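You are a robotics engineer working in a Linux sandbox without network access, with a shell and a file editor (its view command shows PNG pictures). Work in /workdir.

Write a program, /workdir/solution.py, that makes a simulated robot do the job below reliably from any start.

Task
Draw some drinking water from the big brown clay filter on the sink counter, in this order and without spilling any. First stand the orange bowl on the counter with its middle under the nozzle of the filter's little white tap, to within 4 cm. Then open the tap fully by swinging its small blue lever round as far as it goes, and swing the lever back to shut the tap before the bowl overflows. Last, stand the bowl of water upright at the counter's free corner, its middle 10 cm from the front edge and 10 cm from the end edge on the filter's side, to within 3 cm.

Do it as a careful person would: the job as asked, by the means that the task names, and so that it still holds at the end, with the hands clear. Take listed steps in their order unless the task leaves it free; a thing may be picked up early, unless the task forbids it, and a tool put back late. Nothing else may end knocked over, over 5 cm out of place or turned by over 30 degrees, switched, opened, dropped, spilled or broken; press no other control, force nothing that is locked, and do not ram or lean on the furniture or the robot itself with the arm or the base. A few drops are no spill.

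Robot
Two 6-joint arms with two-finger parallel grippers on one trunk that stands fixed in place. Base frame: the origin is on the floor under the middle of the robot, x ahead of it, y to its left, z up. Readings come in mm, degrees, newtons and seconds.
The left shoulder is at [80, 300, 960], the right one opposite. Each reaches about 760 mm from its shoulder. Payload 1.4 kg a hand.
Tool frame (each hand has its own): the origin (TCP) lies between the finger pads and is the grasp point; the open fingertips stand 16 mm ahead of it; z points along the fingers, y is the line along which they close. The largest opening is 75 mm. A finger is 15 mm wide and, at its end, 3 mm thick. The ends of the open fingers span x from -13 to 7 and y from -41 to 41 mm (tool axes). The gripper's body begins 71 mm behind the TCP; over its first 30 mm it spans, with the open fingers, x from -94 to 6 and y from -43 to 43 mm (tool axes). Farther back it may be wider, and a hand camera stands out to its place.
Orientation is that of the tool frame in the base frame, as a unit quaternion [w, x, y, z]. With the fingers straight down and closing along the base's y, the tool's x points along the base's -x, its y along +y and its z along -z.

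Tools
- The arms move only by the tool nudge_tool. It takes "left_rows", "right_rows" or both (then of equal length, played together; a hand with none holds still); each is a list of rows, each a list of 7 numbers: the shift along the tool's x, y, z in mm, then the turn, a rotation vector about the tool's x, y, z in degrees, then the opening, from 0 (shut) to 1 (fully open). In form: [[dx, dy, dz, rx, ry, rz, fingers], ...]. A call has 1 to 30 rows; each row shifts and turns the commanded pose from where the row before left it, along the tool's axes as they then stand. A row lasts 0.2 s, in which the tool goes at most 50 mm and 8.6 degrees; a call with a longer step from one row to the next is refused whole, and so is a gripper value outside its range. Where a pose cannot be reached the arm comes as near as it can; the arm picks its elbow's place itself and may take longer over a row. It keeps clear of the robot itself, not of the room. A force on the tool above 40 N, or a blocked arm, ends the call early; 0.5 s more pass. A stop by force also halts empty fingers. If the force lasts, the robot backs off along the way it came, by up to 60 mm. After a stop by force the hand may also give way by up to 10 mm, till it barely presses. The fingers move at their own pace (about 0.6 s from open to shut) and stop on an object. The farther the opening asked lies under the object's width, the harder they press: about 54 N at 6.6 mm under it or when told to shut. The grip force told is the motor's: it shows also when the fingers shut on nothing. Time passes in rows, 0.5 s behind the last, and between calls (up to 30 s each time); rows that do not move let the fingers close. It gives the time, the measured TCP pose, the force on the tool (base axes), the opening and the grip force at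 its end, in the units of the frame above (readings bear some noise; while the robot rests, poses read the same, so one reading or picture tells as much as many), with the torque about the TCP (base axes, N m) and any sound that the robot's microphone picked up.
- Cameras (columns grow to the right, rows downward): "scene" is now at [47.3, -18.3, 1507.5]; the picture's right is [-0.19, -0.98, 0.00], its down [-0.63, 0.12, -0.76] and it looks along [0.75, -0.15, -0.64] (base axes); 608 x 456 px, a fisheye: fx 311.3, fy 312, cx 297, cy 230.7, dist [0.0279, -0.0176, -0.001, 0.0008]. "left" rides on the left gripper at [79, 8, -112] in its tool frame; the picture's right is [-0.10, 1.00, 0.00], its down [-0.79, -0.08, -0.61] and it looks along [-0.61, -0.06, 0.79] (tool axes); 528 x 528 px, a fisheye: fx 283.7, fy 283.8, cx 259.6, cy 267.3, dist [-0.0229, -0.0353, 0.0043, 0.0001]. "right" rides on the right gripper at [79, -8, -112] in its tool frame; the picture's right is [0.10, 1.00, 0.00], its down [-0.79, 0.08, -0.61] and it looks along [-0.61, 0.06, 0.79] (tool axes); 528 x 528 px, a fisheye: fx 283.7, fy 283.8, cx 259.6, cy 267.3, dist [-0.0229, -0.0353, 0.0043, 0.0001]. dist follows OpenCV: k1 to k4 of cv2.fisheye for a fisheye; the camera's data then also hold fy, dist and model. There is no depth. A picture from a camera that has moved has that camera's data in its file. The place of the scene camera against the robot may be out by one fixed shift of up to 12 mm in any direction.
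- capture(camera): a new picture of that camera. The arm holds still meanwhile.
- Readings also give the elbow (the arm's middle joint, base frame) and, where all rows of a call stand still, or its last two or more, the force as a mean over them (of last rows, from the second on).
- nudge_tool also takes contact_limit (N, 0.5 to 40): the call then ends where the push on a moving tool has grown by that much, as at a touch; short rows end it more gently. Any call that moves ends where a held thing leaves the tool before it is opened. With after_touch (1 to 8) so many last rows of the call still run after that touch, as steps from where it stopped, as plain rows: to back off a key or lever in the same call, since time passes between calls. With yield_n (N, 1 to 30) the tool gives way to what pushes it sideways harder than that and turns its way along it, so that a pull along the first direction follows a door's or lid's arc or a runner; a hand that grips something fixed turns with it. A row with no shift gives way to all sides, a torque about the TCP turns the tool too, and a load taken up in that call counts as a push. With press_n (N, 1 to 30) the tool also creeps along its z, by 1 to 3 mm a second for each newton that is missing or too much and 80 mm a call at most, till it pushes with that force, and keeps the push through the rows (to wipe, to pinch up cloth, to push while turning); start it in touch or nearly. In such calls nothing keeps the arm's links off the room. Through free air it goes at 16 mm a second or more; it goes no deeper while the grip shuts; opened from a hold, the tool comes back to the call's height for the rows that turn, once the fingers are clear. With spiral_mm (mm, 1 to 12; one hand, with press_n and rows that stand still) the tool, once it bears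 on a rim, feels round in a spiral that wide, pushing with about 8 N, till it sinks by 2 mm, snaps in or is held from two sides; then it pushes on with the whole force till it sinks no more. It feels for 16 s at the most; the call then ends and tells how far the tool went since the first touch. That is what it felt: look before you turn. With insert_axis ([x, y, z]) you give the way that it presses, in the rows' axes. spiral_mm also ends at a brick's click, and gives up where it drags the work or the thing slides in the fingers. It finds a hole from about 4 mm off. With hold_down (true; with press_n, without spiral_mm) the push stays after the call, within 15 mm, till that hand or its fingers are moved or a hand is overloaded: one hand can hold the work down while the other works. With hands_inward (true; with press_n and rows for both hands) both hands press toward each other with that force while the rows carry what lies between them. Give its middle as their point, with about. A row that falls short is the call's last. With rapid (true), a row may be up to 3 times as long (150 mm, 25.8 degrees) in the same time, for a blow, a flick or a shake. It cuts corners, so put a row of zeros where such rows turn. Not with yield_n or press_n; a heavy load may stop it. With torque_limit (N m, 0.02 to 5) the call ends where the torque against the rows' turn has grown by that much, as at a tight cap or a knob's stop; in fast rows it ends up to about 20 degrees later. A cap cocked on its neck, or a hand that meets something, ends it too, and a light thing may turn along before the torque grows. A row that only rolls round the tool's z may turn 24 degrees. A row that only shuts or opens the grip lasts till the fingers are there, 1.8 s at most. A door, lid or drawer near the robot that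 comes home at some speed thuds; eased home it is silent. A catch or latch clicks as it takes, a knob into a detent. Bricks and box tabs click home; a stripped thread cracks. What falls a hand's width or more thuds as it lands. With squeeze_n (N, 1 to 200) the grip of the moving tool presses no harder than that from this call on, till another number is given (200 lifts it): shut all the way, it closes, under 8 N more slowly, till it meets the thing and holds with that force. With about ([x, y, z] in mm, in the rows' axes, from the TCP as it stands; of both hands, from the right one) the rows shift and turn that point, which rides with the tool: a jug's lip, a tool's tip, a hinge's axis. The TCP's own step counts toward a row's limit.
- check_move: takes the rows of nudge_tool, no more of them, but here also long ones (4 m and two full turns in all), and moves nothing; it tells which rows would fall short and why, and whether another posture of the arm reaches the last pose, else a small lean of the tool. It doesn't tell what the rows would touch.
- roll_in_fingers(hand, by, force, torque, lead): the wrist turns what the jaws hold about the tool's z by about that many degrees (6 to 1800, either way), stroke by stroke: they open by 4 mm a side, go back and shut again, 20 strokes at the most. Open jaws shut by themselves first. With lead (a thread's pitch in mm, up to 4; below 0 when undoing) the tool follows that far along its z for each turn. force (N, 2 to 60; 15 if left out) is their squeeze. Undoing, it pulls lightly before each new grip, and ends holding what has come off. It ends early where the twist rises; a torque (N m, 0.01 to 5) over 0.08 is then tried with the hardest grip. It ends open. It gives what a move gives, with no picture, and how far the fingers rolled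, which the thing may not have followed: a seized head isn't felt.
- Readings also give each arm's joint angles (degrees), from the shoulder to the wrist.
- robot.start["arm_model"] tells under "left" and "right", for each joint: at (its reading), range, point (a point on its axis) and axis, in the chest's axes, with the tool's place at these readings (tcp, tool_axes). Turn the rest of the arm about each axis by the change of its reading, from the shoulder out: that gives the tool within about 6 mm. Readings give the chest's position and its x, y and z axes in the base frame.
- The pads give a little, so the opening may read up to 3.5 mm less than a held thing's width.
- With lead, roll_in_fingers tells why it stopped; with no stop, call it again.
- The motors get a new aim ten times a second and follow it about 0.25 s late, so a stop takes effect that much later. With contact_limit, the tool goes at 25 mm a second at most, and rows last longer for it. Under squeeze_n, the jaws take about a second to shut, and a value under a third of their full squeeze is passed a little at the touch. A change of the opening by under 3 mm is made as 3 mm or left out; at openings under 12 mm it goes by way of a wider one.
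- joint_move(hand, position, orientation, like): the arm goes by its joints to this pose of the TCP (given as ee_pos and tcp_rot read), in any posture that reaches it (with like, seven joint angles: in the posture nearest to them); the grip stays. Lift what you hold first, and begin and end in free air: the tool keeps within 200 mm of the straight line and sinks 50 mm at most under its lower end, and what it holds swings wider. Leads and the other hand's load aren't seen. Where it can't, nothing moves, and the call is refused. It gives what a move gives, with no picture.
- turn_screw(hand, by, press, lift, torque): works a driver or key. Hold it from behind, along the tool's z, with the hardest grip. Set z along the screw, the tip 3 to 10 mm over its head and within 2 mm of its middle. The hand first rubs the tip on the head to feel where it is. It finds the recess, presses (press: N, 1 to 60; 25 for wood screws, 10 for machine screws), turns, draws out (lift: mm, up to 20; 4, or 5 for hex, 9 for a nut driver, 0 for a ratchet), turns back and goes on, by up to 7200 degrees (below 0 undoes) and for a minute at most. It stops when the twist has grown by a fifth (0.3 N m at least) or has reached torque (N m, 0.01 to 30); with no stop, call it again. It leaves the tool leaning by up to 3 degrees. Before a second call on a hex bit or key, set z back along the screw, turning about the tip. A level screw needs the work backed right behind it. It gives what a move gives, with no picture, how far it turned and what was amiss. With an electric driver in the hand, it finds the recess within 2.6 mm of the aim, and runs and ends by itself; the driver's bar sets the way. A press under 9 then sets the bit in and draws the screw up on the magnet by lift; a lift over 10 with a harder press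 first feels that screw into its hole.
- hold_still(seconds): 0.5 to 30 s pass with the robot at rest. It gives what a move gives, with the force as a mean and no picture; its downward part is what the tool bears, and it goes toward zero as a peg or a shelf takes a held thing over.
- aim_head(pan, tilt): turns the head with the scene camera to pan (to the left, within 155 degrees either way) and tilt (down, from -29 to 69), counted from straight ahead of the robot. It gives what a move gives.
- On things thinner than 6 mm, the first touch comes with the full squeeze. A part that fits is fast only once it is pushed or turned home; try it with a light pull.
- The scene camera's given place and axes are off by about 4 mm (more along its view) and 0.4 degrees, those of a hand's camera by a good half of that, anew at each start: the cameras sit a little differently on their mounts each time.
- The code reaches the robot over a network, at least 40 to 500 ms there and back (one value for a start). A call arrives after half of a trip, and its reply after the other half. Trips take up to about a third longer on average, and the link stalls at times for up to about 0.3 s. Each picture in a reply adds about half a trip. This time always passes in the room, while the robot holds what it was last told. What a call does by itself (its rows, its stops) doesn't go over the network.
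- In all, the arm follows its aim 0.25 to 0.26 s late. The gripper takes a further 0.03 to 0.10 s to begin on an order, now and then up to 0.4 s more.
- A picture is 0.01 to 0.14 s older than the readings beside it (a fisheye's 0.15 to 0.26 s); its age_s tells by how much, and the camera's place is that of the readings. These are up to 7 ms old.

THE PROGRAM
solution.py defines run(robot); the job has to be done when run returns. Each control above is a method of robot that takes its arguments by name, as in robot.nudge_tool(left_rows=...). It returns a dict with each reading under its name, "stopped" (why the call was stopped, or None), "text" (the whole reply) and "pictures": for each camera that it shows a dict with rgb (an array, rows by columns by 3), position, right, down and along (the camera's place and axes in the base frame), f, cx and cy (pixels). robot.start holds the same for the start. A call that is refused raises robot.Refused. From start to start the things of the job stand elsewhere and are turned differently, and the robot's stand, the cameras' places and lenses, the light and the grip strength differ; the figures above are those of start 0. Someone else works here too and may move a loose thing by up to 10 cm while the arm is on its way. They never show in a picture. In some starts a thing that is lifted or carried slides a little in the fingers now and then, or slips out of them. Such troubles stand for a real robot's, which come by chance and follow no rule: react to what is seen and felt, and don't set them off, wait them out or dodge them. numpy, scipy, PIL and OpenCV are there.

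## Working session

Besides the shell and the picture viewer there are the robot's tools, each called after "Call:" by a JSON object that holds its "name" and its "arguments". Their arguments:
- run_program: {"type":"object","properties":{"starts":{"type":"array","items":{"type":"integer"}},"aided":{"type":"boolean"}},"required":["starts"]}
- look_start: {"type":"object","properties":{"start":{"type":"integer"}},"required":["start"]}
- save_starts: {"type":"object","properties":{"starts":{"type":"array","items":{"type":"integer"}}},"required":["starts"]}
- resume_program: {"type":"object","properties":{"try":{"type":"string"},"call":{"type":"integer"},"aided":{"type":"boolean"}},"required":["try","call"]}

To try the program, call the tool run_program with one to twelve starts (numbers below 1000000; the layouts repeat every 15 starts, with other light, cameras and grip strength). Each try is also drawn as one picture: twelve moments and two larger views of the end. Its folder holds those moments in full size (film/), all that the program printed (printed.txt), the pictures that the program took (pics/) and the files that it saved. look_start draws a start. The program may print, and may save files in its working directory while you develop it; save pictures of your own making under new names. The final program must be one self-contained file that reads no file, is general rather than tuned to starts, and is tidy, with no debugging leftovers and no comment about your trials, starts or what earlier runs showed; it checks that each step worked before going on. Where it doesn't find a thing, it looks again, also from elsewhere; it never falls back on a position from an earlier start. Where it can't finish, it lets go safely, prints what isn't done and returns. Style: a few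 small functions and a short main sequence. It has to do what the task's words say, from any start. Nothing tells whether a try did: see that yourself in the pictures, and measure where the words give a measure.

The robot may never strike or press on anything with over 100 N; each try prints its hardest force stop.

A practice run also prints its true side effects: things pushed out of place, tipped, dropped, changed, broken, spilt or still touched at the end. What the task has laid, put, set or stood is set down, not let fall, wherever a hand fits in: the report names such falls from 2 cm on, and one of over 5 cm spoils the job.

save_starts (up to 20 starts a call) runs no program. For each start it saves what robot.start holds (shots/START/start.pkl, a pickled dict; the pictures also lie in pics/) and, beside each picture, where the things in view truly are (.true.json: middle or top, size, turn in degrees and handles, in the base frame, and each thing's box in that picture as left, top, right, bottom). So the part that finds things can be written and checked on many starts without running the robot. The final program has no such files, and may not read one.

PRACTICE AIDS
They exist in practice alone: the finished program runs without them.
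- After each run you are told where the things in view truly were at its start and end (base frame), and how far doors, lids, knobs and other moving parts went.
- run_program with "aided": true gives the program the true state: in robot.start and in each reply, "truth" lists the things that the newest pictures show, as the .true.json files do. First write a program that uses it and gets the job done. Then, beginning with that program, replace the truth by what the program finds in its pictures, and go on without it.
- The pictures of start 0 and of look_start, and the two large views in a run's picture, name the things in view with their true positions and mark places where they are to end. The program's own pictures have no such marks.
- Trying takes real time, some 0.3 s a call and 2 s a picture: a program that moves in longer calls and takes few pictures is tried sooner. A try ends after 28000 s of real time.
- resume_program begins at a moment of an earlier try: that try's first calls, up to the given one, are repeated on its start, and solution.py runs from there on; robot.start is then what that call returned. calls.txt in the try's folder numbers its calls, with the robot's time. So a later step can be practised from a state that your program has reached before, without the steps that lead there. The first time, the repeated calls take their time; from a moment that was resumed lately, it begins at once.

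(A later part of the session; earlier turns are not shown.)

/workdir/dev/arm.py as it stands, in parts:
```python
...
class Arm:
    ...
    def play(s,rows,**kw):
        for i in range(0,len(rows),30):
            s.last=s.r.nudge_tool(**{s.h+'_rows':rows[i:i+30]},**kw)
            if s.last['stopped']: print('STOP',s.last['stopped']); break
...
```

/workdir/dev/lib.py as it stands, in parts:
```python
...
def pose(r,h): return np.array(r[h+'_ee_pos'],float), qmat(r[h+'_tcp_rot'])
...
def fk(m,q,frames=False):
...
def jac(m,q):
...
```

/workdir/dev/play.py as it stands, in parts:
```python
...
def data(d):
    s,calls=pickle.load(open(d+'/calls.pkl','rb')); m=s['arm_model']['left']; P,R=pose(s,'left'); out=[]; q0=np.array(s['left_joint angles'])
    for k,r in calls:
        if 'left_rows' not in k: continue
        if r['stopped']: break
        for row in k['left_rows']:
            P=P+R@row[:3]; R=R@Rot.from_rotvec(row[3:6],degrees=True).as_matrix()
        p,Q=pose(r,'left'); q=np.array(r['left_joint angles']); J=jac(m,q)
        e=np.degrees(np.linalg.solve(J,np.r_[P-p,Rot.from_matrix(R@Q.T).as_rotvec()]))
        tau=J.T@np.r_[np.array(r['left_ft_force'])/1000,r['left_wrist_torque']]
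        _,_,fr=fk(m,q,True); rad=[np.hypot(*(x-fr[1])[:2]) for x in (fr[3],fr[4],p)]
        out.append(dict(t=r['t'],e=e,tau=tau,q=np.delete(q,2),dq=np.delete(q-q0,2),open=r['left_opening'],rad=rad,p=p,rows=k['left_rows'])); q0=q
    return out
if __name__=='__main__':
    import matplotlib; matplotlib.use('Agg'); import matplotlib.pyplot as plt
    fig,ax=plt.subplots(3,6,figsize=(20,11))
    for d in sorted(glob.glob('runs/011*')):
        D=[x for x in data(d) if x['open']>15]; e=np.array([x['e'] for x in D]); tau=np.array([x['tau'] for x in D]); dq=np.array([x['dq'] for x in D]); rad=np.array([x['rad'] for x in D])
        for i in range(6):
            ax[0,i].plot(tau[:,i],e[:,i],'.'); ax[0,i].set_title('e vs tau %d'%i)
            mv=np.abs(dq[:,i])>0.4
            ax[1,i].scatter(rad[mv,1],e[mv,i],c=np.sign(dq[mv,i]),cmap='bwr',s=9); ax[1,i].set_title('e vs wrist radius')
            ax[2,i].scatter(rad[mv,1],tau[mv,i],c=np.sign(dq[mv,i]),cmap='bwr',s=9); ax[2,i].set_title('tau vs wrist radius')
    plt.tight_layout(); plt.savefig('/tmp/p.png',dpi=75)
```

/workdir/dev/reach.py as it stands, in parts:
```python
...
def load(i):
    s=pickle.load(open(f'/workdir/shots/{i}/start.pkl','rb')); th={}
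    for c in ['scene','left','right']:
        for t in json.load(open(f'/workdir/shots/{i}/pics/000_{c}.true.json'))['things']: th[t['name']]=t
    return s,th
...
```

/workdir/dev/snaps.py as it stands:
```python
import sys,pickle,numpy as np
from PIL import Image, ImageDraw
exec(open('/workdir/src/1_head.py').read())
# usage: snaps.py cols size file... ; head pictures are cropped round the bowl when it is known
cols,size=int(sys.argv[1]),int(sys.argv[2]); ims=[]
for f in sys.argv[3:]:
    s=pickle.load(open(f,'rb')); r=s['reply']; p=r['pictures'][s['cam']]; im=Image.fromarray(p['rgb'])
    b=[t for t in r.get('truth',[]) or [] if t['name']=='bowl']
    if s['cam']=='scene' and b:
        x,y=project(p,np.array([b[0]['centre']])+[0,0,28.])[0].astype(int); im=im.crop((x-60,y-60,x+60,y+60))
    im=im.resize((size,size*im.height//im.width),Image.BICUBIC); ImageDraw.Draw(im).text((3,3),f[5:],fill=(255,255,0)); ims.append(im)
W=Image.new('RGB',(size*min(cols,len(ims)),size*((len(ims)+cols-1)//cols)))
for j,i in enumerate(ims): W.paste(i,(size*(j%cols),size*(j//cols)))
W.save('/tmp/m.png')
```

```bash
cd /workdir && cat > dev/plot.py <<'EOF'
import numpy as np
from PIL import Image, ImageDraw
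def grid(panels,cols,size=(250,250),path='/tmp/p.png'):
    w,h=size; im=Image.new('RGB',(w*cols,h*((len(panels)+cols-1)//cols)),'white'); d=ImageDraw.Draw(im)
    for k,(title,x,y,c) in enumerate(panels):
        ox,oy=w*(k%cols),h*(k//cols); x=np.array(x); y=np.array(y)
        x0,x1=np.percentile(x,[0.5,99.5]); y0,y1=np.percentile(y,[1,99]); x0,x1=x0-.1*(x1-x0),x1+.1*(x1-x0); y0,y1=y0-.15*(y1-y0),y1+.15*(y1-y0)
        X=lambda v: ox+30+(v-x0)/(x1-x0)*(w-35); Y=lambda v: oy+h-15-(v-y0)/(y1-y0)*(h-30)
        d.rectangle([ox+30,oy+15,ox+w-5,oy+h-15],outline='black'); d.text((ox+35,oy+2),title,fill='black')
        for v in np.linspace(y0,y1,5): d.text((ox,Y(v)-5),'%.2f'%v,fill='black'); d.line([ox+30,Y(v),ox+w-5,Y(v)],fill=(230,230,230))
        for v in np.linspace(x0,x1,4)[:3]: d.text((X(v),oy+h-13),'%.3g'%v,fill='black')
        for a,b,cc in zip(x,y,c):
            if x0<a<x1 and y0<b<y1: d.ellipse([X(a)-1.5,Y(b)-1.5,X(a)+1.5,Y(b)+1.5],fill=cc)
    im.save(path)
COL=['red','blue','green','orange','purple','black','cyan','brown','magenta','gray','olive','navy']
EOF
python3 - <<'EOF'
s=open('/workdir/dev/play.py').read()
s=s[:s.index("if __name__")]+'''if __name__=='__main__':
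    from plot import *
    D=[]
    for k,d in enumerate(sorted(glob.glob('runs/011*'))): D+=[dict(x,run=k) for x in data(d) if x['open']>15]
    e,tau,dq,rad,run=[np.array([x[n] for x in D]) for n in ('e','tau','dq','rad','run')]
    P=[('e vs tau %d'%i,tau[:,i],e[:,i],[COL[k] for k in run]) for i in range(6)]
    for name,v in (('e',e),('tau',tau)):
        for i in range(6):
            mv=np.abs(dq[:,i])>0.4; P.append(('%s %d vs wrist radius'%(name,i),rad[mv,1],v[mv,i],['red' if s>0 else 'blue' for s in dq[mv,i]]))
    grid(P,6,(270,300))
'''
open('/workdir/dev/play.py','w').write(s)
EOF
python3 dev/play.py
```

```text
(no output)
```

View /tmp/p.png

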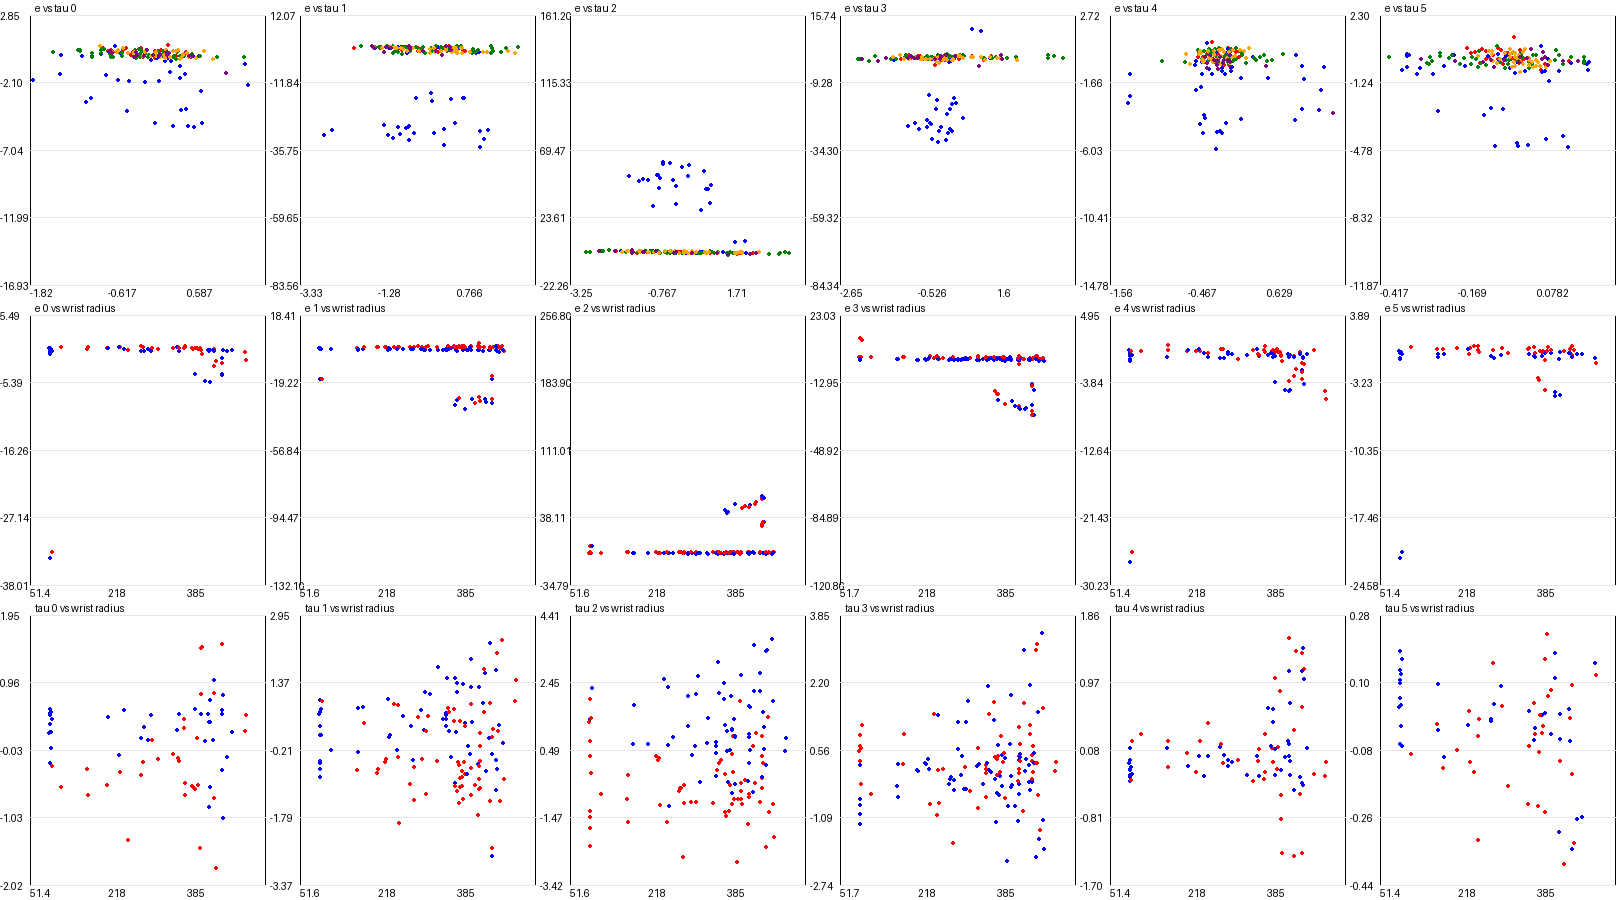

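```bash
cd /workdir && grep -v "RIM\|TAP" runs/011_start12/log.txt | sed -n '18,100p' | cut -c1-140; sed -i "s/if r\['stopped'\]: break/if r['stopped'] or r['left_joint angles'][3]<33: break/" dev/play.py; python3 dev/play.py
```

```text
  34.0  stroke [618.4 -77.1 946.6] err [ 0.5 -1.9  1.5] rot 0.5 F [-9.1, 8.1, -2.0] open 3.8 elbow 48  
  35.5  stroke [618.4 -77.1 933.6] err [ 0.5 -1.1  1.2] rot 0.3 F [4.7, -4.3, 0.9] open 3.8 elbow 50  
  35.5 == carry_bowl None
  37.0  stroke [618.9 -78.2 925.8] err [ 4.5 -3.8  7. ] rot 2.4 F [-5.3, 5.0, 0.5] open 3.5 elbow 53  
  37.0 grip 0.55 41.6 0.2
  40.5  stroke [621.9 -80.7 972.9] err [ 0.   1.6 12.6] rot 0.4 F [-13.4, 9.2, -3.4] open 41.6 elbow 42  
  41.8  stroke [621.9 -80.7 972.9] err [ -0.4  -0.1 -13.9] rot 1.4 F [-6.6, 6.4, -0.4] open 41.6 elbow 43  
  43.2  stroke [621.9 -80.7 972.9] err [  0.1  -0.3 -12.7] rot 1.1 F [-3.6, 3.8, -2.6] open 41.6 elbow 43  
  44.5  stroke [621.9 -80.7 972.9] err [ 0.  -0.6 -0.9] rot 0.2 F [11.2, -5.6, 1.3] open 41.6 elbow 43  
  46.2  stroke [ 552.9  -69.1 1020.9] err [-1.5 -0.9  4.6] rot 0.4 F [8.8, -6.8, 2.6] open 41.6 elbow 67  
  46.2 == leave_bowl None
  46.2 == place_bowl None
  49.5  stroke [ 538.8 -117.2 1054. ] err [-0.2  3.4 16.4] rot 1.8 F [-1.3, 2.6, 1.1] open 74.5 elbow 89  
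  50.7  stroke [ 538.8 -117.2 1054. ] err [  0.6  -2.  -17. ] rot 1.9 F [-5.0, 6.6, -0.4] open 74.5 elbow 89  
  51.9  stroke [ 538.8 -117.2 1054. ] err [ 1.1 -0.7 -9.9] rot 1.0 F [3.4, -3.5, -1.1] open 74.5 elbow 89  
  53.8  stroke [ 548.5 -126.  1040.3] err [ 0.7  0.7 21.5] rot 2.3 F [-6.9, 6.9, 0.4] open 74.5 elbow 85  
  55.2  stroke [ 548.5 -126.  1040.3] err [-1.3 -2.6 -1.9] rot 0.5 F [-2.5, 3.9, 1.6] open 74.5 elbow 86  
  57.5  stroke [ 585.1 -142.6 1040.5] err [-0.5 -0.8 -0.3] rot 0.2 F [-8.3, 8.0, -1.4] open 74.5 elbow 71  
  59.3  stroke [ 588.  -139.3 1039.6] err [0.8 0.2 0.9] rot 0.1 F [3.1, -3.4, 0.9] open 74.5 elbow 72  
  63.7  stroke [ 568.9 -130.5 1039.6] err [ 0.2 -0.9 -9.8] rot 1.1 F [7.6, -9.5, -1.4] open 74.5 elbow 80  
  66.0  stroke [ 587.9 -139.  1041.8] err [-1.   0.7 12.8] rot 1.4 F [-4.1, 2.6, 0.6] open 74.5 elbow 72  
  67.4  stroke [ 587.9 -139.  1041.8] err [-0.  -0.1 -4.5] rot 0.9 F [-5.0, 5.1, -0.3] open 74.5 elbow 72  
  68.7  stroke [ 587.9 -139.  1041.8] err [ 0.1 -1.1 -0.9] rot 0.6 F [0.2, 0.6, -2.1] open 74.5 elbow 71  
  73.0  stroke [ 568.8 -130.3 1041.8] err [ 1.9  0.7 -7.3] rot 0.8 F [5.2, -6.0, -0.9] open 74.5 elbow 80  
  76.9  stroke [ 586.7 -138.9 1041.5] err [-1.6 -0.3 11.1] rot 1.1 F [-4.6, 2.7, 2.0] open 74.5 elbow 72  
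  78.1  stroke [ 586.7 -138.9 1041.5] err [ 0.4  0.  -1.9] rot 0.2 F [-6.9, 7.5, 0.4] open 74.5 elbow 72  
  83.7  stroke [ 566.7 -129.8 1041.5] err [ 0.5  0.9 -2.7] rot 0.2 F [-7.7, 9.5, -1.2] open 74.5 elbow 81  
  86.2  stroke [ 509.5 -102.6 1038.8] err [ 1.3 -1.2 -3.5] rot 0.5 F [5.3, -4.5, 0.1] open 74.5 elbow 100  
  86.2 == draw_water None
  91.9  stroke [ 330.  320. 1060.] err [-3.9  1.5  0.3] rot 0.4 F [-0.6, -1.0, -3.4] open 74.5 elbow 122  
  97.5  stroke [ 583.9  -75.9 1006. ] err [4.5 1.8 4.8] rot 0.6 F [-11.3, 9.3, -4.0] open 41.6 elbow 50  
  99.6  stroke [615.8 -80.6 986.9] err [-1.4 -3.3  2.7] rot 0.9 F [-12.8, 9.0, -4.0] open 41.6 elbow 36  
 102.0  stroke [633.3 -78.8 959.4] err [-0.2  0.7  1. ] rot 0.1 F [-14.7, 9.1, -3.6] open 41.6 elbow 34  
 103.8  stroke [633.3 -78.8 931.4] err [-0.3 -0.4 -7.6] rot 0.9 F [8.6, -6.8, 0.9] open 41.6 elbow 40  
 105.0  stroke [633.3 -78.8 931.4] err [-0.4  1.  -2.9] rot 0.2 F [5.5, -5.5, -0.2] open 41.6 elbow 43  
 106.3  stroke [633.3 -78.8 931.4] err [ 0.2 -1.3  6.4] rot 0.7 F [-7.1, 4.4, -1.6] open 41.6 elbow 41  
 107.4  stroke [633.3 -78.8 931.4] err [0.8 0.3 3.7] rot 0.3 F [-6.7, 4.7, 0.2] open 41.6 elbow 42  
 107.4 grip 0 2.4 59.3
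 107.4 == take_bowl True
 110.7  stroke [634.5 -80.6 954.2] err [ -3.1   3.1 -13.8] rot 2.1 F [-10.7, 6.4, -3.7] open 2.4 elbow 37  
 112.3  stroke [634.5 -80.6 954.2] err [-1.4  4.5 -5.3] rot 2.0 F [10.6, -7.8, -1.0] open 2.4 elbow 34  
 113.5  stroke [634.5 -80.6 954.2] err [ -0.5   0.4 -11.9] rot 0.9 F [11.4, -7.3, 0.5] open 2.4 elbow 37  
 114.8  stroke [634.5 -80.6 954.2] err [-1.9  2.2 -7. ] rot 1.3 F [15.1, -11.6, -1.9] open 2.4 elbow 37  
 116.8  stroke [596.8 -73.2 954.2] err [-0.4  2.3 -4.3] rot 0.8 F [9.4, -5.1, -2.0] open 2.4 elbow 61  
 118.0  stroke [596.8 -73.2 954.2] err [ 0.7 -1.1  2. ] rot 0.7 F [-3.9, 2.7, -5.0] open 2.4 elbow 61  
 119.9  stroke [559.1 -65.9 954.2] err [-0.2  0.3 -3.3] rot 0.4 F [6.5, -4.8, -2.1] open 2.4 elbow 77  
 121.9  stroke [521.4 -58.5 954.2] err [ 0.8  0.2 -0.1] rot 0.3 F [6.7, -4.9, -2.1] open 2.4 elbow 89  
 123.8  stroke [483.7 -51.1 954.2] err [-0.4 -0.5 -1.4] rot 0.5 F [5.0, -3.6, -2.0] open 2.4 elbow 100  
 125.5  stroke [483.7 -51.1 941.2] err [ 0.5 -1.7  5.8] rot 0.5 F [-3.3, 3.0, -1.2] open 2.4 elbow 101  
 126.8  stroke [483.7 -51.1 941.2] err [ 0.1 -0.4  0.5] rot 0.3 F [-0.9, 1.4, -1.3] open 2.4 elbow 101  
 126.8 == carry_bowl None
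 128.1  stroke [483.8 -51.5 932.7] err [ 1.9 -2.1  5.6] rot 0.7 F [-0.2, 1.4, 0.6] open 2.4 elbow 102  
 128.1 grip 0.55 41.6 0.1
 131.4  stroke [489.7 -57.3 986.9] err [ 2.2 -1.8  6.8] rot 1.4 F [0.6, 0.9, -3.3] open 41.6 elbow 96  
 132.6  stroke [489.7 -57.3 986.9] err [ 0.1 -0.4  2.9] rot 0.4 F [3.3, -2.7, 1.3] open 41.6 elbow 96  
 134.5  stroke [ 420.7  -45.7 1034.9] err [ 0.6 -1.9  0.6] rot 0.4 F [6.7, -5.6, 2.4] open 41.6 elbow 102  
 134.5 == leave_bowl None
 134.5 == place_bowl None
 139.3  stroke [ 330.  320. 1060.] err [ 0.2  1.5 -0.1] rot 0.6 F [1.7, -1.9, 0.0] open 41.6 elbow 121  
 139.3 END ([476.0, -105.0, 898.0], 0)
```

View /tmp/p.png

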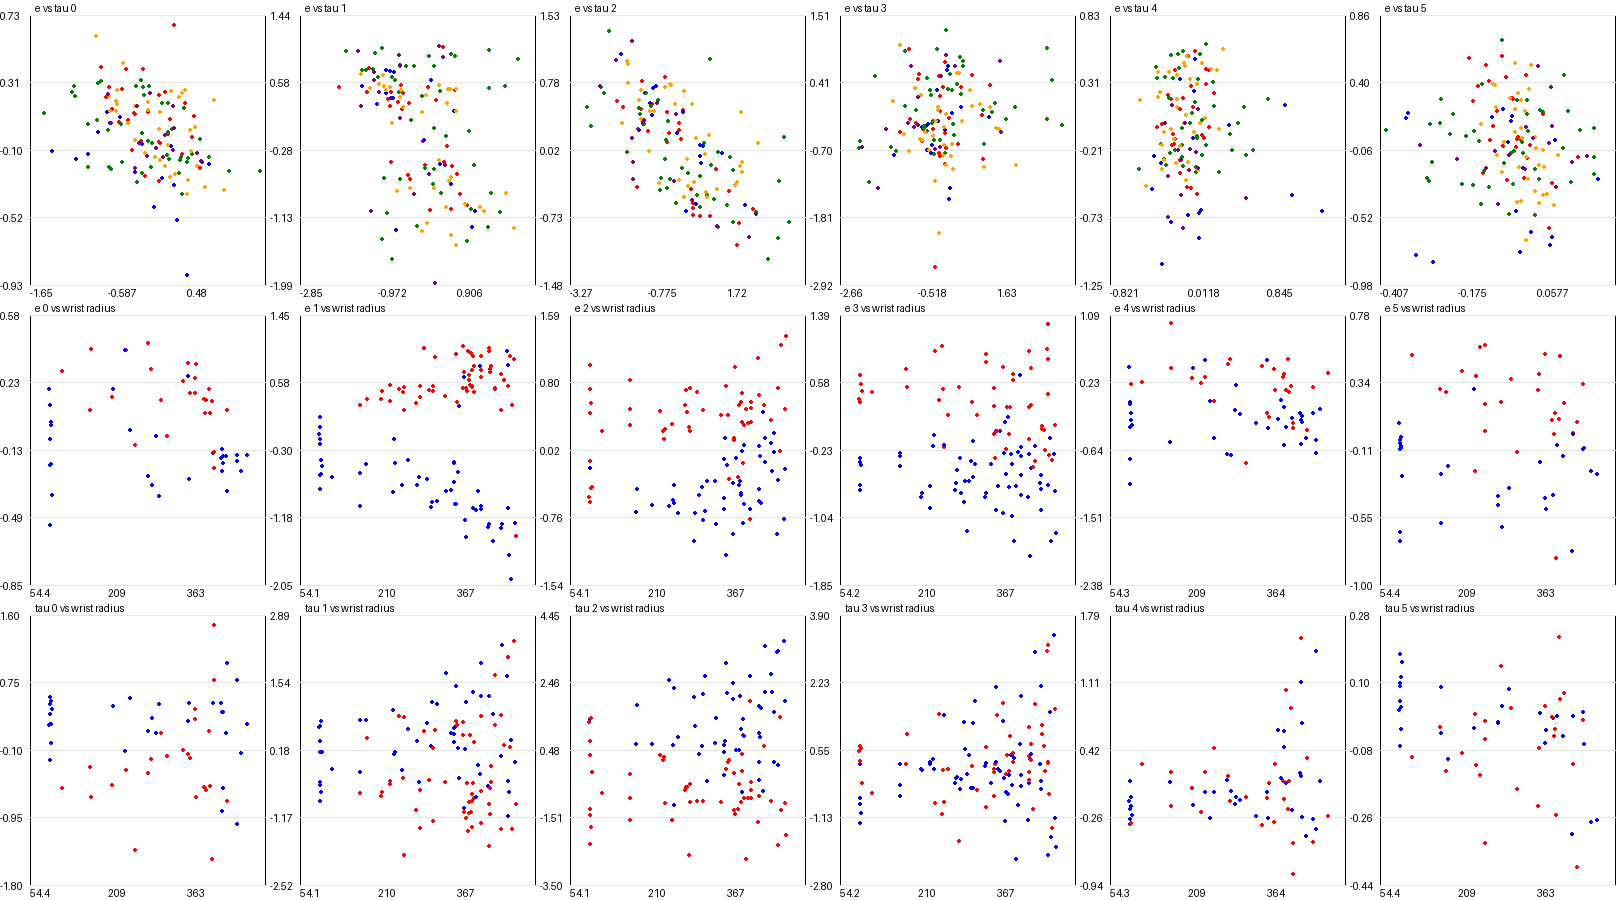

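```bash
cd /workdir && grep -v "RIM\|TAP" runs/011_start12/log.txt | sed -n '1,17p' | cut -c1-140; cat > dev/play2.py <<'EOF'
import sys,glob; sys.path.insert(0,'/workdir/dev')
from lib import *
np.set_printoptions(precision=2)
def data(d):
    """per call: commanded joint path (differential), lever arms, measured joint change"""
    s,calls=pickle.load(open(d+'/calls.pkl','rb')); out=[]
    for side in ('left','right'):
      m=s['arm_model'][side]; P,R=pose(s,side); q0=np.array(s[side+'_joint angles']); qc=q0.copy(); seq=[]; op0=75
      for k,r in calls:
        if side+'_rows' not in k: continue
        path=[]; arms=[]
        for row in k[side+'_rows']:
            J=jac(m,qc); _,R=fk(m,qc); tw=np.r_[R@row[:3],np.radians(R@row[3:6])]
            dq=np.linalg.solve(J,tw); qh=qc+np.insert(np.degrees(dq),2,0)/2; _,R2=fk(m,qh)
            dq=np.degrees(np.linalg.solve(jac(m,qh),tw)); qc=qc+np.insert(dq,2,0); path.append(dq); arms.append(J[2].copy())
        q=np.array(r[side+'_joint angles']); op=r[side+'_opening']
        bad=bool(r['stopped']) or min(q[3],q0[3],qc[3])<33 or op<15 or op0<15 or 'short' in r['text']
        seq.append(dict(path=np.array(path),arms=np.array(arms),dq=np.delete(q-q0,2),J=jac(m,q)*np.pi/180,bad=bad,t=r['t'],elbow=q[3])); q0=q; op0=op
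        if np.abs(qc-q).max()>4: qc=q.copy(); seq[-1]['bad']=True
      if seq: out.append(seq)
    return out
def predict(seq,a,b,c):
    lag=np.zeros(6); sag0=None; E=[]
    for x in seq:
        l0=lag.copy()
        for dq,arm in zip(x['path'],x['arms']):
            play=np.maximum(a+b*np.abs(arm)/1000,0.02); lag=np.clip(lag+dq,-play,play)
        sag=c*arm/1000; ds=0 if sag0 is None else sag-sag0; sag0=sag
        if not x['bad']: E.append((x['dq']-(x['path'].sum(0)-(lag-l0)-ds),x['J']))
    return E
if __name__=='__main__':
    runs=sorted(sum([glob.glob(g) for g in sys.argv[1:]],[])); S=sum([data(d) for d in runs],[])
    def cart(p,S=S): return np.array([J@e for s in S for e,J in predict(s,p[:6],p[6:12],p[12:])])
    def res(p,S=S): 
        e=cart(p,S); return np.r_[e[:,:3].ravel(),4*e[:,3:].ravel(),p[6:]*0.7]
    p0=np.r_[0.12,0.55,0.45,0.4,0.25,0.25,np.zeros(12)]
    show=lambda n,p,S=S: print(n,'rms',np.sqrt((cart(p,S)**2).mean(0)),'z pct',np.percentile(np.abs(cart(p,S)[:,2]),[50,90,100]))
    show('now',p0)
    f=least_squares(res,p0,loss='soft_l1',f_scale=2,diff_step=1e-2,x_scale=1,max_nfev=25,jac=lambda p:np.array([(res(p+0.02*v)-res(p-0.02*v))/0.04 for v in np.eye(18)]).T); print(f.x.reshape(3,6)); show('fit',f.x)
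    for d,s in zip(runs,S): show(d+' now',p0,[s]); show(d+' fit',f.x,[s])
EOF
time python3 dev/play2.py 'runs/011*'
```

```text
   1.8  stroke [398.4 301.  986.6] err [ 0.5 -0.4  0.7] rot 0.2 F [2.0, 0.0, -1.1] open 75.1 elbow 72  
   4.8  stroke [ 330.  320. 1060.] err [-0.2  0.8 -0.1] rot 0.3 F [3.1, 0.4, 5.1] open 75.1 elbow 122  
   4.8 SITE Site(tap=array([ 652. , -160.6, 1027. ]), corner=array([ 356.7, -124.2,  870. ]), yaw=np.float64(-44.5257343489208)) true [625.0
  12.0  stroke [ 578.3   61.3 1006. ] err [-0.2  7.2 -6.6] rot 1.0 F [-9.6, 4.7, -2.2] open 41.0 elbow 86  
  14.1  stroke [612.   55.3 985.5] err [ 4.8 -4.3 11.3] rot 1.6 F [-2.7, 1.2, -0.7] open 41.0 elbow 74  
  15.2  stroke [612.   55.3 985.5] err [-0.6 -0.4 -2.5] rot 0.4 F [5.2, -2.2, -0.5] open 41.0 elbow 76  
  17.6  stroke [628.2  56.5 957.6] err [-1.2 -1.   2.4] rot 0.3 F [-9.3, 3.0, -1.3] open 41.0 elbow 75  
  18.7  stroke [628.2  56.5 957.6] err [ 1. -0. -1.] rot 0.1 F [-0.6, -0.6, 1.1] open 41.0 elbow 75  
  20.5  stroke [628.2  56.5 929.6] err [-0.9 -0.8 -0.5] rot 0.2 F [0.0, -0.7, 2.3] open 41.0 elbow 79  
  20.5 grip 0 3.8 59.7
  20.5 == take_bowl True
  23.8  stroke [628.   55.3 946.6] err [ -2.6   1.  -11. ] rot 1.8 F [3.6, -1.6, -3.5] open 3.8 elbow 76  
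  25.1  stroke [628.   55.3 946.6] err [-0.4  1.1 -3.9] rot 0.3 F [0.9, -1.2, -1.7] open 3.8 elbow 77  
  26.3  stroke [628.   55.3 946.6] err [-0.6 -0.7  0.2] rot 0.0 F [-3.6, 1.3, -2.5] open 3.8 elbow 77  
  28.2  stroke [624.8  11.2 946.6] err [ 3.1  1.9 10. ] rot 1.1 F [-7.0, 4.1, -1.0] open 3.8 elbow 70  
  29.9  stroke [624.8  11.2 946.6] err [-1.5  1.1 -2.2] rot 0.5 F [-7.1, 3.5, -0.8] open 3.8 elbow 71  
  32.0  stroke [621.6 -33.  946.6] err [1.8 0.2 1.6] rot 0.5 F [-9.8, 7.3, -2.1] open 3.8 elbow 61  
now rms [1.86 1.38 5.42 0.01 0.01 0.  ] z pct [ 2.4   8.88 22.54]
[[ 0.1  -0.26  0.62  0.21  0.12  0.26]
 [-0.    1.85 -0.41  0.89  1.54  0.29]
 [-0.    0.22 -1.48  2.15  0.68 -0.05]]
fit rms [1.81 1.28 4.84 0.01 0.01 0.  ] z pct [ 1.72  5.47 30.65]
runs/011_start10 now rms [2.01 1.04 3.68 0.01 0.01 0.  ] z pct [ 1.38  3.91 11.92]
runs/011_start10 fit rms [1.97 1.   3.06 0.01 0.01 0.  ] z pct [ 0.99  2.93 10.35]
runs/011_start11 now rms [1.7  1.56 6.78 0.01 0.02 0.  ] z pct [ 3.73  9.6  22.54]
runs/011_start11 fit rms [1.52 1.41 7.82 0.01 0.02 0.  ] z pct [ 2.8   9.59 30.65]
runs/011_start12 now rms [1.03 1.33 5.64 0.01 0.01 0.  ] z pct [ 3.49 10.37 16.  ]
runs/011_start12 fit rms [0.89 1.26 3.21 0.01 0.01 0.  ] z pct [ 1.67  4.13 11.29]
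runs/011_start6 now rms [1.34 1.26 3.58 0.   0.01 0.  ] z pct [ 1.97  5.08 10.56]
runs/011_start6 fit rms [1.3  1.23 2.6  0.   0.01 0.  ] z pct [1.69 4.22 6.16]
runs/011_start9 now rms [2.94 1.58 6.07 0.01 0.01 0.01] z pct [ 2.55 11.97 13.39]
runs/011_start9 fit rms [3.02 1.42 4.84 0.01 0.01 0.01] z pct [ 2.42  9.16 14.77]
real	0m5.684s
user	0m6.820s
sys	0m0.046s
```

```bash
cd /workdir && cat > /tmp/r.py <<'EOF'
import sys; sys.path.insert(0,'/workdir/dev')
from play2 import *
p=np.array([0.1,-0.26,0.62,0.21,0.12,0.26, 0,1.85,-0.41,0.89,1.54,0.29, 0,0.22,-1.48,2.15,0.68,0])
for d in ('runs/011_start11','runs/011_start9'):
    s=data(d)[0]; E=predict(s,p[:6],p[6:12],p[12:]); ok=[x for x in s if not x['bad']]
    print(d)
    for x,(e,J) in zip(ok,E):
        c=J@e
        if abs(c[2])>4: print(x['t'],'el %.0f'%x['elbow'],'cmd',x['path'].sum(0),'res',e,'z %.1f'%c[2])
EOF
python3 /tmp/r.py; grep -v "RIM" runs/011_start11/log.txt | sed -n '20,75p' | cut -c1-140
```

```text
runs/011_start11
33.9 el 74 cmd [ 7.6  -8.99  3.02 11.06  5.98  6.67] res [ 0.   -0.13  1.16 -0.65 -0.17 -0.03] z -5.3
55.1 el 63 cmd [-0.21  2.63 -0.2   5.3   3.97 -0.48] res [ 0.01  0.74  1.8   1.42 -0.63  0.  ] z -25.8
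56.3 el 59 cmd [ 0.01 -1.09 -2.82 -2.66  0.33 -0.82] res [ 0.    0.2  -2.27  0.23  0.07  0.38] z 13.9
57.5 el 61 cmd [ 0.2  -0.28  3.55 -0.1  -0.58 -0.25] res [ 0.09 -0.2  -0.36 -0.3   0.22 -0.15] z 5.8
65.2 el 66 cmd [-1.09  3.11  0.72  3.58  3.03 -1.87] res [-0.11  1.36  1.09  2.63  0.13 -0.93] z -30.8
67.3 el 64 cmd [ 0.5  -1.06  1.83 -1.35 -0.13  0.03] res [-0.3   0.94 -0.75  1.06  0.14  0.07] z -8.4
68.5 el 74 cmd [ 2.31 -4.26  9.1  -6.04  2.59 -0.05] res [-0.21  0.39  0.49 -0.26 -0.55  0.2 ] z -6.9
70.8 el 63 cmd [  0.91   0.39 -12.16  11.01   0.85  -0.89] res [-0.11  0.26  0.37 -0.17 -0.05  0.02] z -5.1
76.1 el 69 cmd [ 1.99 -1.88  5.84 -2.83  2.04  0.02] res [ 0.01 -0.5   0.25 -0.36 -0.14 -0.2 ] z 4.7
83.5 el 70 cmd [-0.04  0.17  0.75  0.76  1.16 -0.46] res [-0.06 -0.15  0.95 -0.38 -0.47 -0.44] z -4.7
107.1 el 85 cmd [ 0.05 -3.88 -6.35  9.04  0.05  0.03] res [ 0.   -1.14  0.44 -1.79  0.2  -0.1 ] z 12.1
109.0 el 84 cmd [ 0.2   0.5   1.23 -0.7  -0.1   0.13] res [ 0.07  0.59 -0.22  0.37  0.1   0.34] z -4.6
runs/011_start9
29.1 el 41 cmd [ -0.01  -0.52 -11.05  10.63  -0.01   0.  ] res [ 0.   -0.9  -0.22 -0.38  0.    0.  ] z 13.4
30.0 el 41 cmd [0.3  2.14 1.45 0.18 0.55 0.47] res [ 0.1   1.33 -0.58  1.23 -0.1   0.2 ] z -14.7
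31.9 el 43 cmd [ 0.31 -1.29  0.44 -0.27 -0.5  -0.09] res [-0.01 -0.91  0.46 -0.65  0.05 -0.01] z 9.1
40.4 el 99 cmd [  2.49 -16.82  30.63 -18.4   -1.7    0.29] res [-0.19 -0.79  0.6  -1.68 -1.5  -0.29] z 9.9
  28.6 grip 0.55 41.5 0.1
  31.4  stroke [648.5 136.3 946.2] err [ 0.2 -0.6 -6.6] rot 0.9 F [0.0, 1.3, -2.2] open 41.5 elbow 69  
  32.4  stroke [648.5 136.3 946.2] err [0.9 0.2 0.7] rot 0.2 F [5.8, -2.8, 0.8] open 41.5 elbow 70  
  33.9  stroke [591.6  95.6 994.2] err [-2.   0.1 -4.3] rot 0.4 F [0.8, 0.9, -2.6] open 41.5 elbow 74  
  33.9 == leave_bowl None
  38.0  stroke [ 330.  320. 1060.] err [1.1 1.5 2.4] rot 1.2 F [-0.2, -1.6, -2.0] open 41.5 elbow 122  
  38.0 == place_bowl None
  43.1  stroke [ 596.9   40.6 1054. ] err [-0.   1.9 -5.6] rot 1.5 F [-6.6, 4.3, 0.1] open 74.5 elbow 83  
  43.1 TAP [ 706.8   80.1 1013.5    1.2    1.9   -1.8   -0. ] [(-0.0, 0.67)] true 0.0 snap 8
  45.0  stroke [ 638.3   46.4 1010.5] err [ 1.2 -0.6  8.2] rot 0.5 F [-6.5, 4.2, 0.3] open 74.5 elbow 75  
  45.9  stroke [ 638.3   46.4 1010.5] err [ 0.9 -0.2  2.4] rot 0.8 F [1.9, -1.4, 1.7] open 74.5 elbow 76  
  45.9 TAP [ 720.6   84.7 1016.     3.3    1.7   -1.1    0. ] [(0.0, 0.68)] true 0.0 snap 9
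  47.8  stroke [ 685.8   63.6 1013. ] err [-0.4 -0.3 -1.3] rot 0.5 F [-9.3, 5.0, -1.4] open 74.5 elbow 62  
  47.8 TAP [ 723.    87.3 1018.6    3.7    1.7   -1.8   -0. ] [(-0.0, 0.55)] true 0.0 snap 10
  49.2  stroke [ 688.2   66.2 1015.6] err [ 0.6 -1.2 -1.6] rot 0.3 F [2.0, -2.1, -1.0] open 74.5 elbow 61  
  51.4  stroke [ 668.5   58.8 1015.6] err [ 38.5 -23.3 -35.3] rot 7.5 F [2.5, -1.7, -1.3] open 74.8 elbow 19  
  51.4 TAP None [(-35.0, 0.18), (61.0, 0.28), (78.8, 0.29)] true 80.0 snap 11
  53.7  stroke [ 688.2   66.2 1015.6] err [  3.2 -12.7  30. ] rot 7.2 F [2.5, -2.0, 0.9] open 74.5 elbow 61  
  55.1  stroke [ 688.2   66.2 1015.6] err [ -3.5   0.9 -19.7] rot 3.2 F [-4.9, 3.0, -0.4] open 74.5 elbow 63  
  56.3  stroke [ 688.2   66.2 1015.6] err [ 4.1 -2.  16. ] rot 2.5 F [-7.2, 4.9, -1.2] open 74.5 elbow 59  
  57.5  stroke [ 688.2   66.2 1015.6] err [ 0.8 -0.9  2.6] rot 0.5 F [1.6, -1.1, -1.0] open 74.5 elbow 61  
  59.6  stroke [ 668.5   58.8 1015.6] err [ 36.8 -26.2 -42.1] rot 8.1 F [0.7, -1.4, -2.1] open 74.8 elbow 18  
  59.6 TAP [732.1 103.4 984.8   3.7   1.7  -1.8  75.8] [(16.4, 0.35), (11.2, 0.11), (58.3, 0.29), (40.4, 0.37), (60.6, 0.3), (75.8, 0.42)] t
  63.7  stroke [697.3  82.4 981.8] err [ -0.1 -20.8  37.1] rot 7.5 F [-10.7, 3.0, 3.5] open 74.5 elbow 64  
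  65.2  stroke [697.3  82.4 981.8] err [ -4.2   6.  -22.8] rot 5.5 F [-12.0, 4.7, 4.5] open 74.5 elbow 66  
  66.4  stroke [697.3  82.4 981.8] err [ 2.8  5.3 -9.2] rot 1.6 F [-7.0, 3.8, 1.4] open 74.5 elbow 64  
  67.3  stroke [697.3  82.4 981.8] err [ 1.7  2.5 -8.6] rot 1.2 F [-0.6, 1.6, 0.9] open 74.5 elbow 64  
  67.3  GO FAILED
  68.5  stroke [672.3  74.9 973.2] err [ 1.2  1.5 -6.5] rot 0.4 F [9.1, -4.5, -2.3] open 74.5 elbow 74  
  68.5 TAP [ 717.6   81.8 1015.7    3.7    1.7   -1.8   75.2] [(4.5, 0.19), (75.2, 0.66), (75.4, 0.62)] true 80.0 snap 13
  70.8  stroke [ 682.7   60.7 1012.7] err [0.2 1.5 0.4] rot 0.0 F [7.2, -5.1, -1.5] open 74.5 elbow 63  
  76.1  stroke [ 662.1   53.  1012.7] err [-0.  -0.4  5.2] rot 0.6 F [-7.8, 6.2, 0.1] open 74.5 elbow 69  
  76.1 TAP [ 719.8   83.6 1017.1    3.7    1.7   -1.8   -0.1] [(-0.1, 0.68), (36.2, 0.34), (81.0, 0.38)] true -0.0 snap 14
  78.1  stroke [ 604.9   31.1 1017.9] err [ 2.2 -2.6 -4.2] rot 0.2 F [5.9, -5.5, 0.1] open 74.5 elbow 81  
  78.1 == draw_water None
  80.8  stroke [ 591.9   98.5 1006. ] err [-3.7  4.  -6.1] rot 1.9 F [3.1, -2.4, -0.5] open 41.5 elbow 69  
  82.5  stroke [636.3 132.2 956.9] err [ 2.6 -3.7  6.8] rot 1.5 F [3.2, -1.3, 1.9] open 41.5 elbow 69  
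  83.5  stroke [636.3 132.2 956.9] err [-0.4 -0.4 -0.9] rot 0.5 F [0.1, -1.5, 0.6] open 41.5 elbow 70  
  85.2  stroke [650.5 140.7 932.4] err [-0.2 -0.7  0.9] rot 0.3 F [-2.2, -0.7, -0.1] open 41.5 elbow 69  
  86.7  stroke [650.5 140.7 904.4] err [2.1 0.2 3.9] rot 0.8 F [-0.1, -0.7, 2.0] open 41.5 elbow 73  
  87.7  stroke [650.5 140.7 904.4] err [-1.8 -0.3 -2.3] rot 0.7 F [-1.8, 0.3, 0.9] open 41.5 elbow 73  
  88.6  stroke [650.5 140.7 904.4] err [0.9 0.6 0.3] rot 0.3 F [2.8, -1.6, 0.8] open 41.5 elbow 73  
  88.6 grip 0 7.1 51.5
  88.6 == take_bowl True
  91.5  stroke [651.8 140.8 921.8] err [ -4.5   2.1 -13.8] rot 2.6 F [-2.5, 0.8, -3.7] open 7.1 elbow 71  
  92.6  stroke [651.8 140.8 921.8] err [ -5.    1.2 -14. ] rot 2.4 F [4.7, -1.4, -2.8] open 7.1 elbow 72  
  93.7  stroke [651.8 140.8 921.8] err [ -4.7   1.9 -10.8] rot 2.0 F [3.6, -1.4, -5.4] open 7.1 elbow 72  
  94.9  stroke [651.8 140.8 921.8] err [-1.9  0.   0.2] rot 0.6 F [2.6, -0.8, -4.5] open 7.1 elbow 71  
  96.6  stroke [615.  113.6 921.8] err [ 1.8 -0.9 -0.4] rot 1.0 F [6.1, -3.7, -3.7] open 7.1 elbow 80  
  98.6  stroke [578.2  86.4 921.8] err [ 2.2 -0.9 -0.4] rot 0.4 F [9.0, -3.9, -4.3] open 7.1 elbow 85  
 100.5  stroke [541.4  59.2 921.8] err [ 0.6 -0.4  0.1] rot 0.2 F [3.7, -1.4, -4.3] open 7.1 elbow 89  
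 101.9  stroke [541.4  59.2 908.8] err [ 0.9 -1.   7.1] rot 1.1 F [1.1, 0.1, -0.6] open 7.1 elbow 90  
 103.0  stroke [541.4  59.2 908.8] err [ 0.7  0.2 -1.3] rot 0.5 F [-4.5, 4.3, -2.9] open 7.1 elbow 90  
 103.0 == carry_bowl None
 104.2  stroke [542.1  59.4 898.5] err [ 3.6 -2.2  6.5] rot 1.3 F [-0.4, 0.2, 0.4] open 7.1 elbow 90  
 104.2 grip 0.55 41.1 0.1
```

```bash
cd /workdir && python3 - <<'EOF'
import pickle
s,calls=pickle.load(open('runs/011_start11/calls.pkl','rb'))
for k,r in calls:
    if abs(r['t']-51.4)<.2: print(len(k['left_rows']),r['stopped'],'\n'.join(l for l in r['text'].split('\n') if not l.startswith('right_')))
EOF
python3 dev/snaps.py 3 528 runs/011_start9/snap13.pkl runs/011_start9/snap14.pkl runs/011_start9/snap15.pkl runs/011_start10/snap09.pkl runs/011_start10/snap10.pkl runs/011_start10/snap11.pkl; grep TAP runs/011_start10/log.txt | cut -c1-150
```

```text
17 None t: 51.4
left_ee_pos: [707.0, 35.5, 980.3]
left_tcp_rot: [0.664, -0.121, 0.716, 0.18]
left_ft_force: [2.5, -1.7, -1.3]
left_wrist_torque: [-0.05, 0.06, 0.19]
left_opening: 74.8
left_finger_force: 2.1
left_joint angles: [34.0, 78.5, 0.0, 19.0, -1.6, 148.6, -0.6]
left_elbow: [290.9, 144.1, 1013.1]
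left hand out of reach, approached as far as the arm can: row 7 (row 7: the arm is stretched; short by 9.0 mm and 0.0 degrees)
left joints allow a turn about the tool's z of: [0.0, -110.0]
chest position: [0.2, 0.1, 960.1]
chest axes: [[1.0, 0.0, 0.0001], [0.0, 1.0, -0.0001], [-0.0001, 0.0001, 1.0]]
head pan, tilt: [5.0, 47.9]
  30.1 TAP [ 560.5   61.5 1007.2    1.2   -1.     1.2    0. ] [(0.0, 0.74)] true 0.0 snap 7
  31.8 TAP [ 567.1   60.  1009.2    1.5   -0.8    1.3    0. ] [(0.0, 0.8)] true 0.0 snap 8
  33.3 TAP [ 567.8   60.3 1010.3    1.6    1.5    1.4    0. ] [(0.0, 0.68)] true 0.0 snap 9
  38.4 TAP [ 566.6   60.6 1009.4    1.6    1.6    1.4   74.7] [(-1.0, 0.27), (52.6, 0.33), (74.7, 0.62)] true 80.0 snap 10
  52.5 TAP [ 566.5   57.8 1009.7    1.6    1.6    1.4   -0. ] [(-0.0, 0.77), (29.3, 0.31), (94.8, 0.33)] true -0.0 snap 11
```

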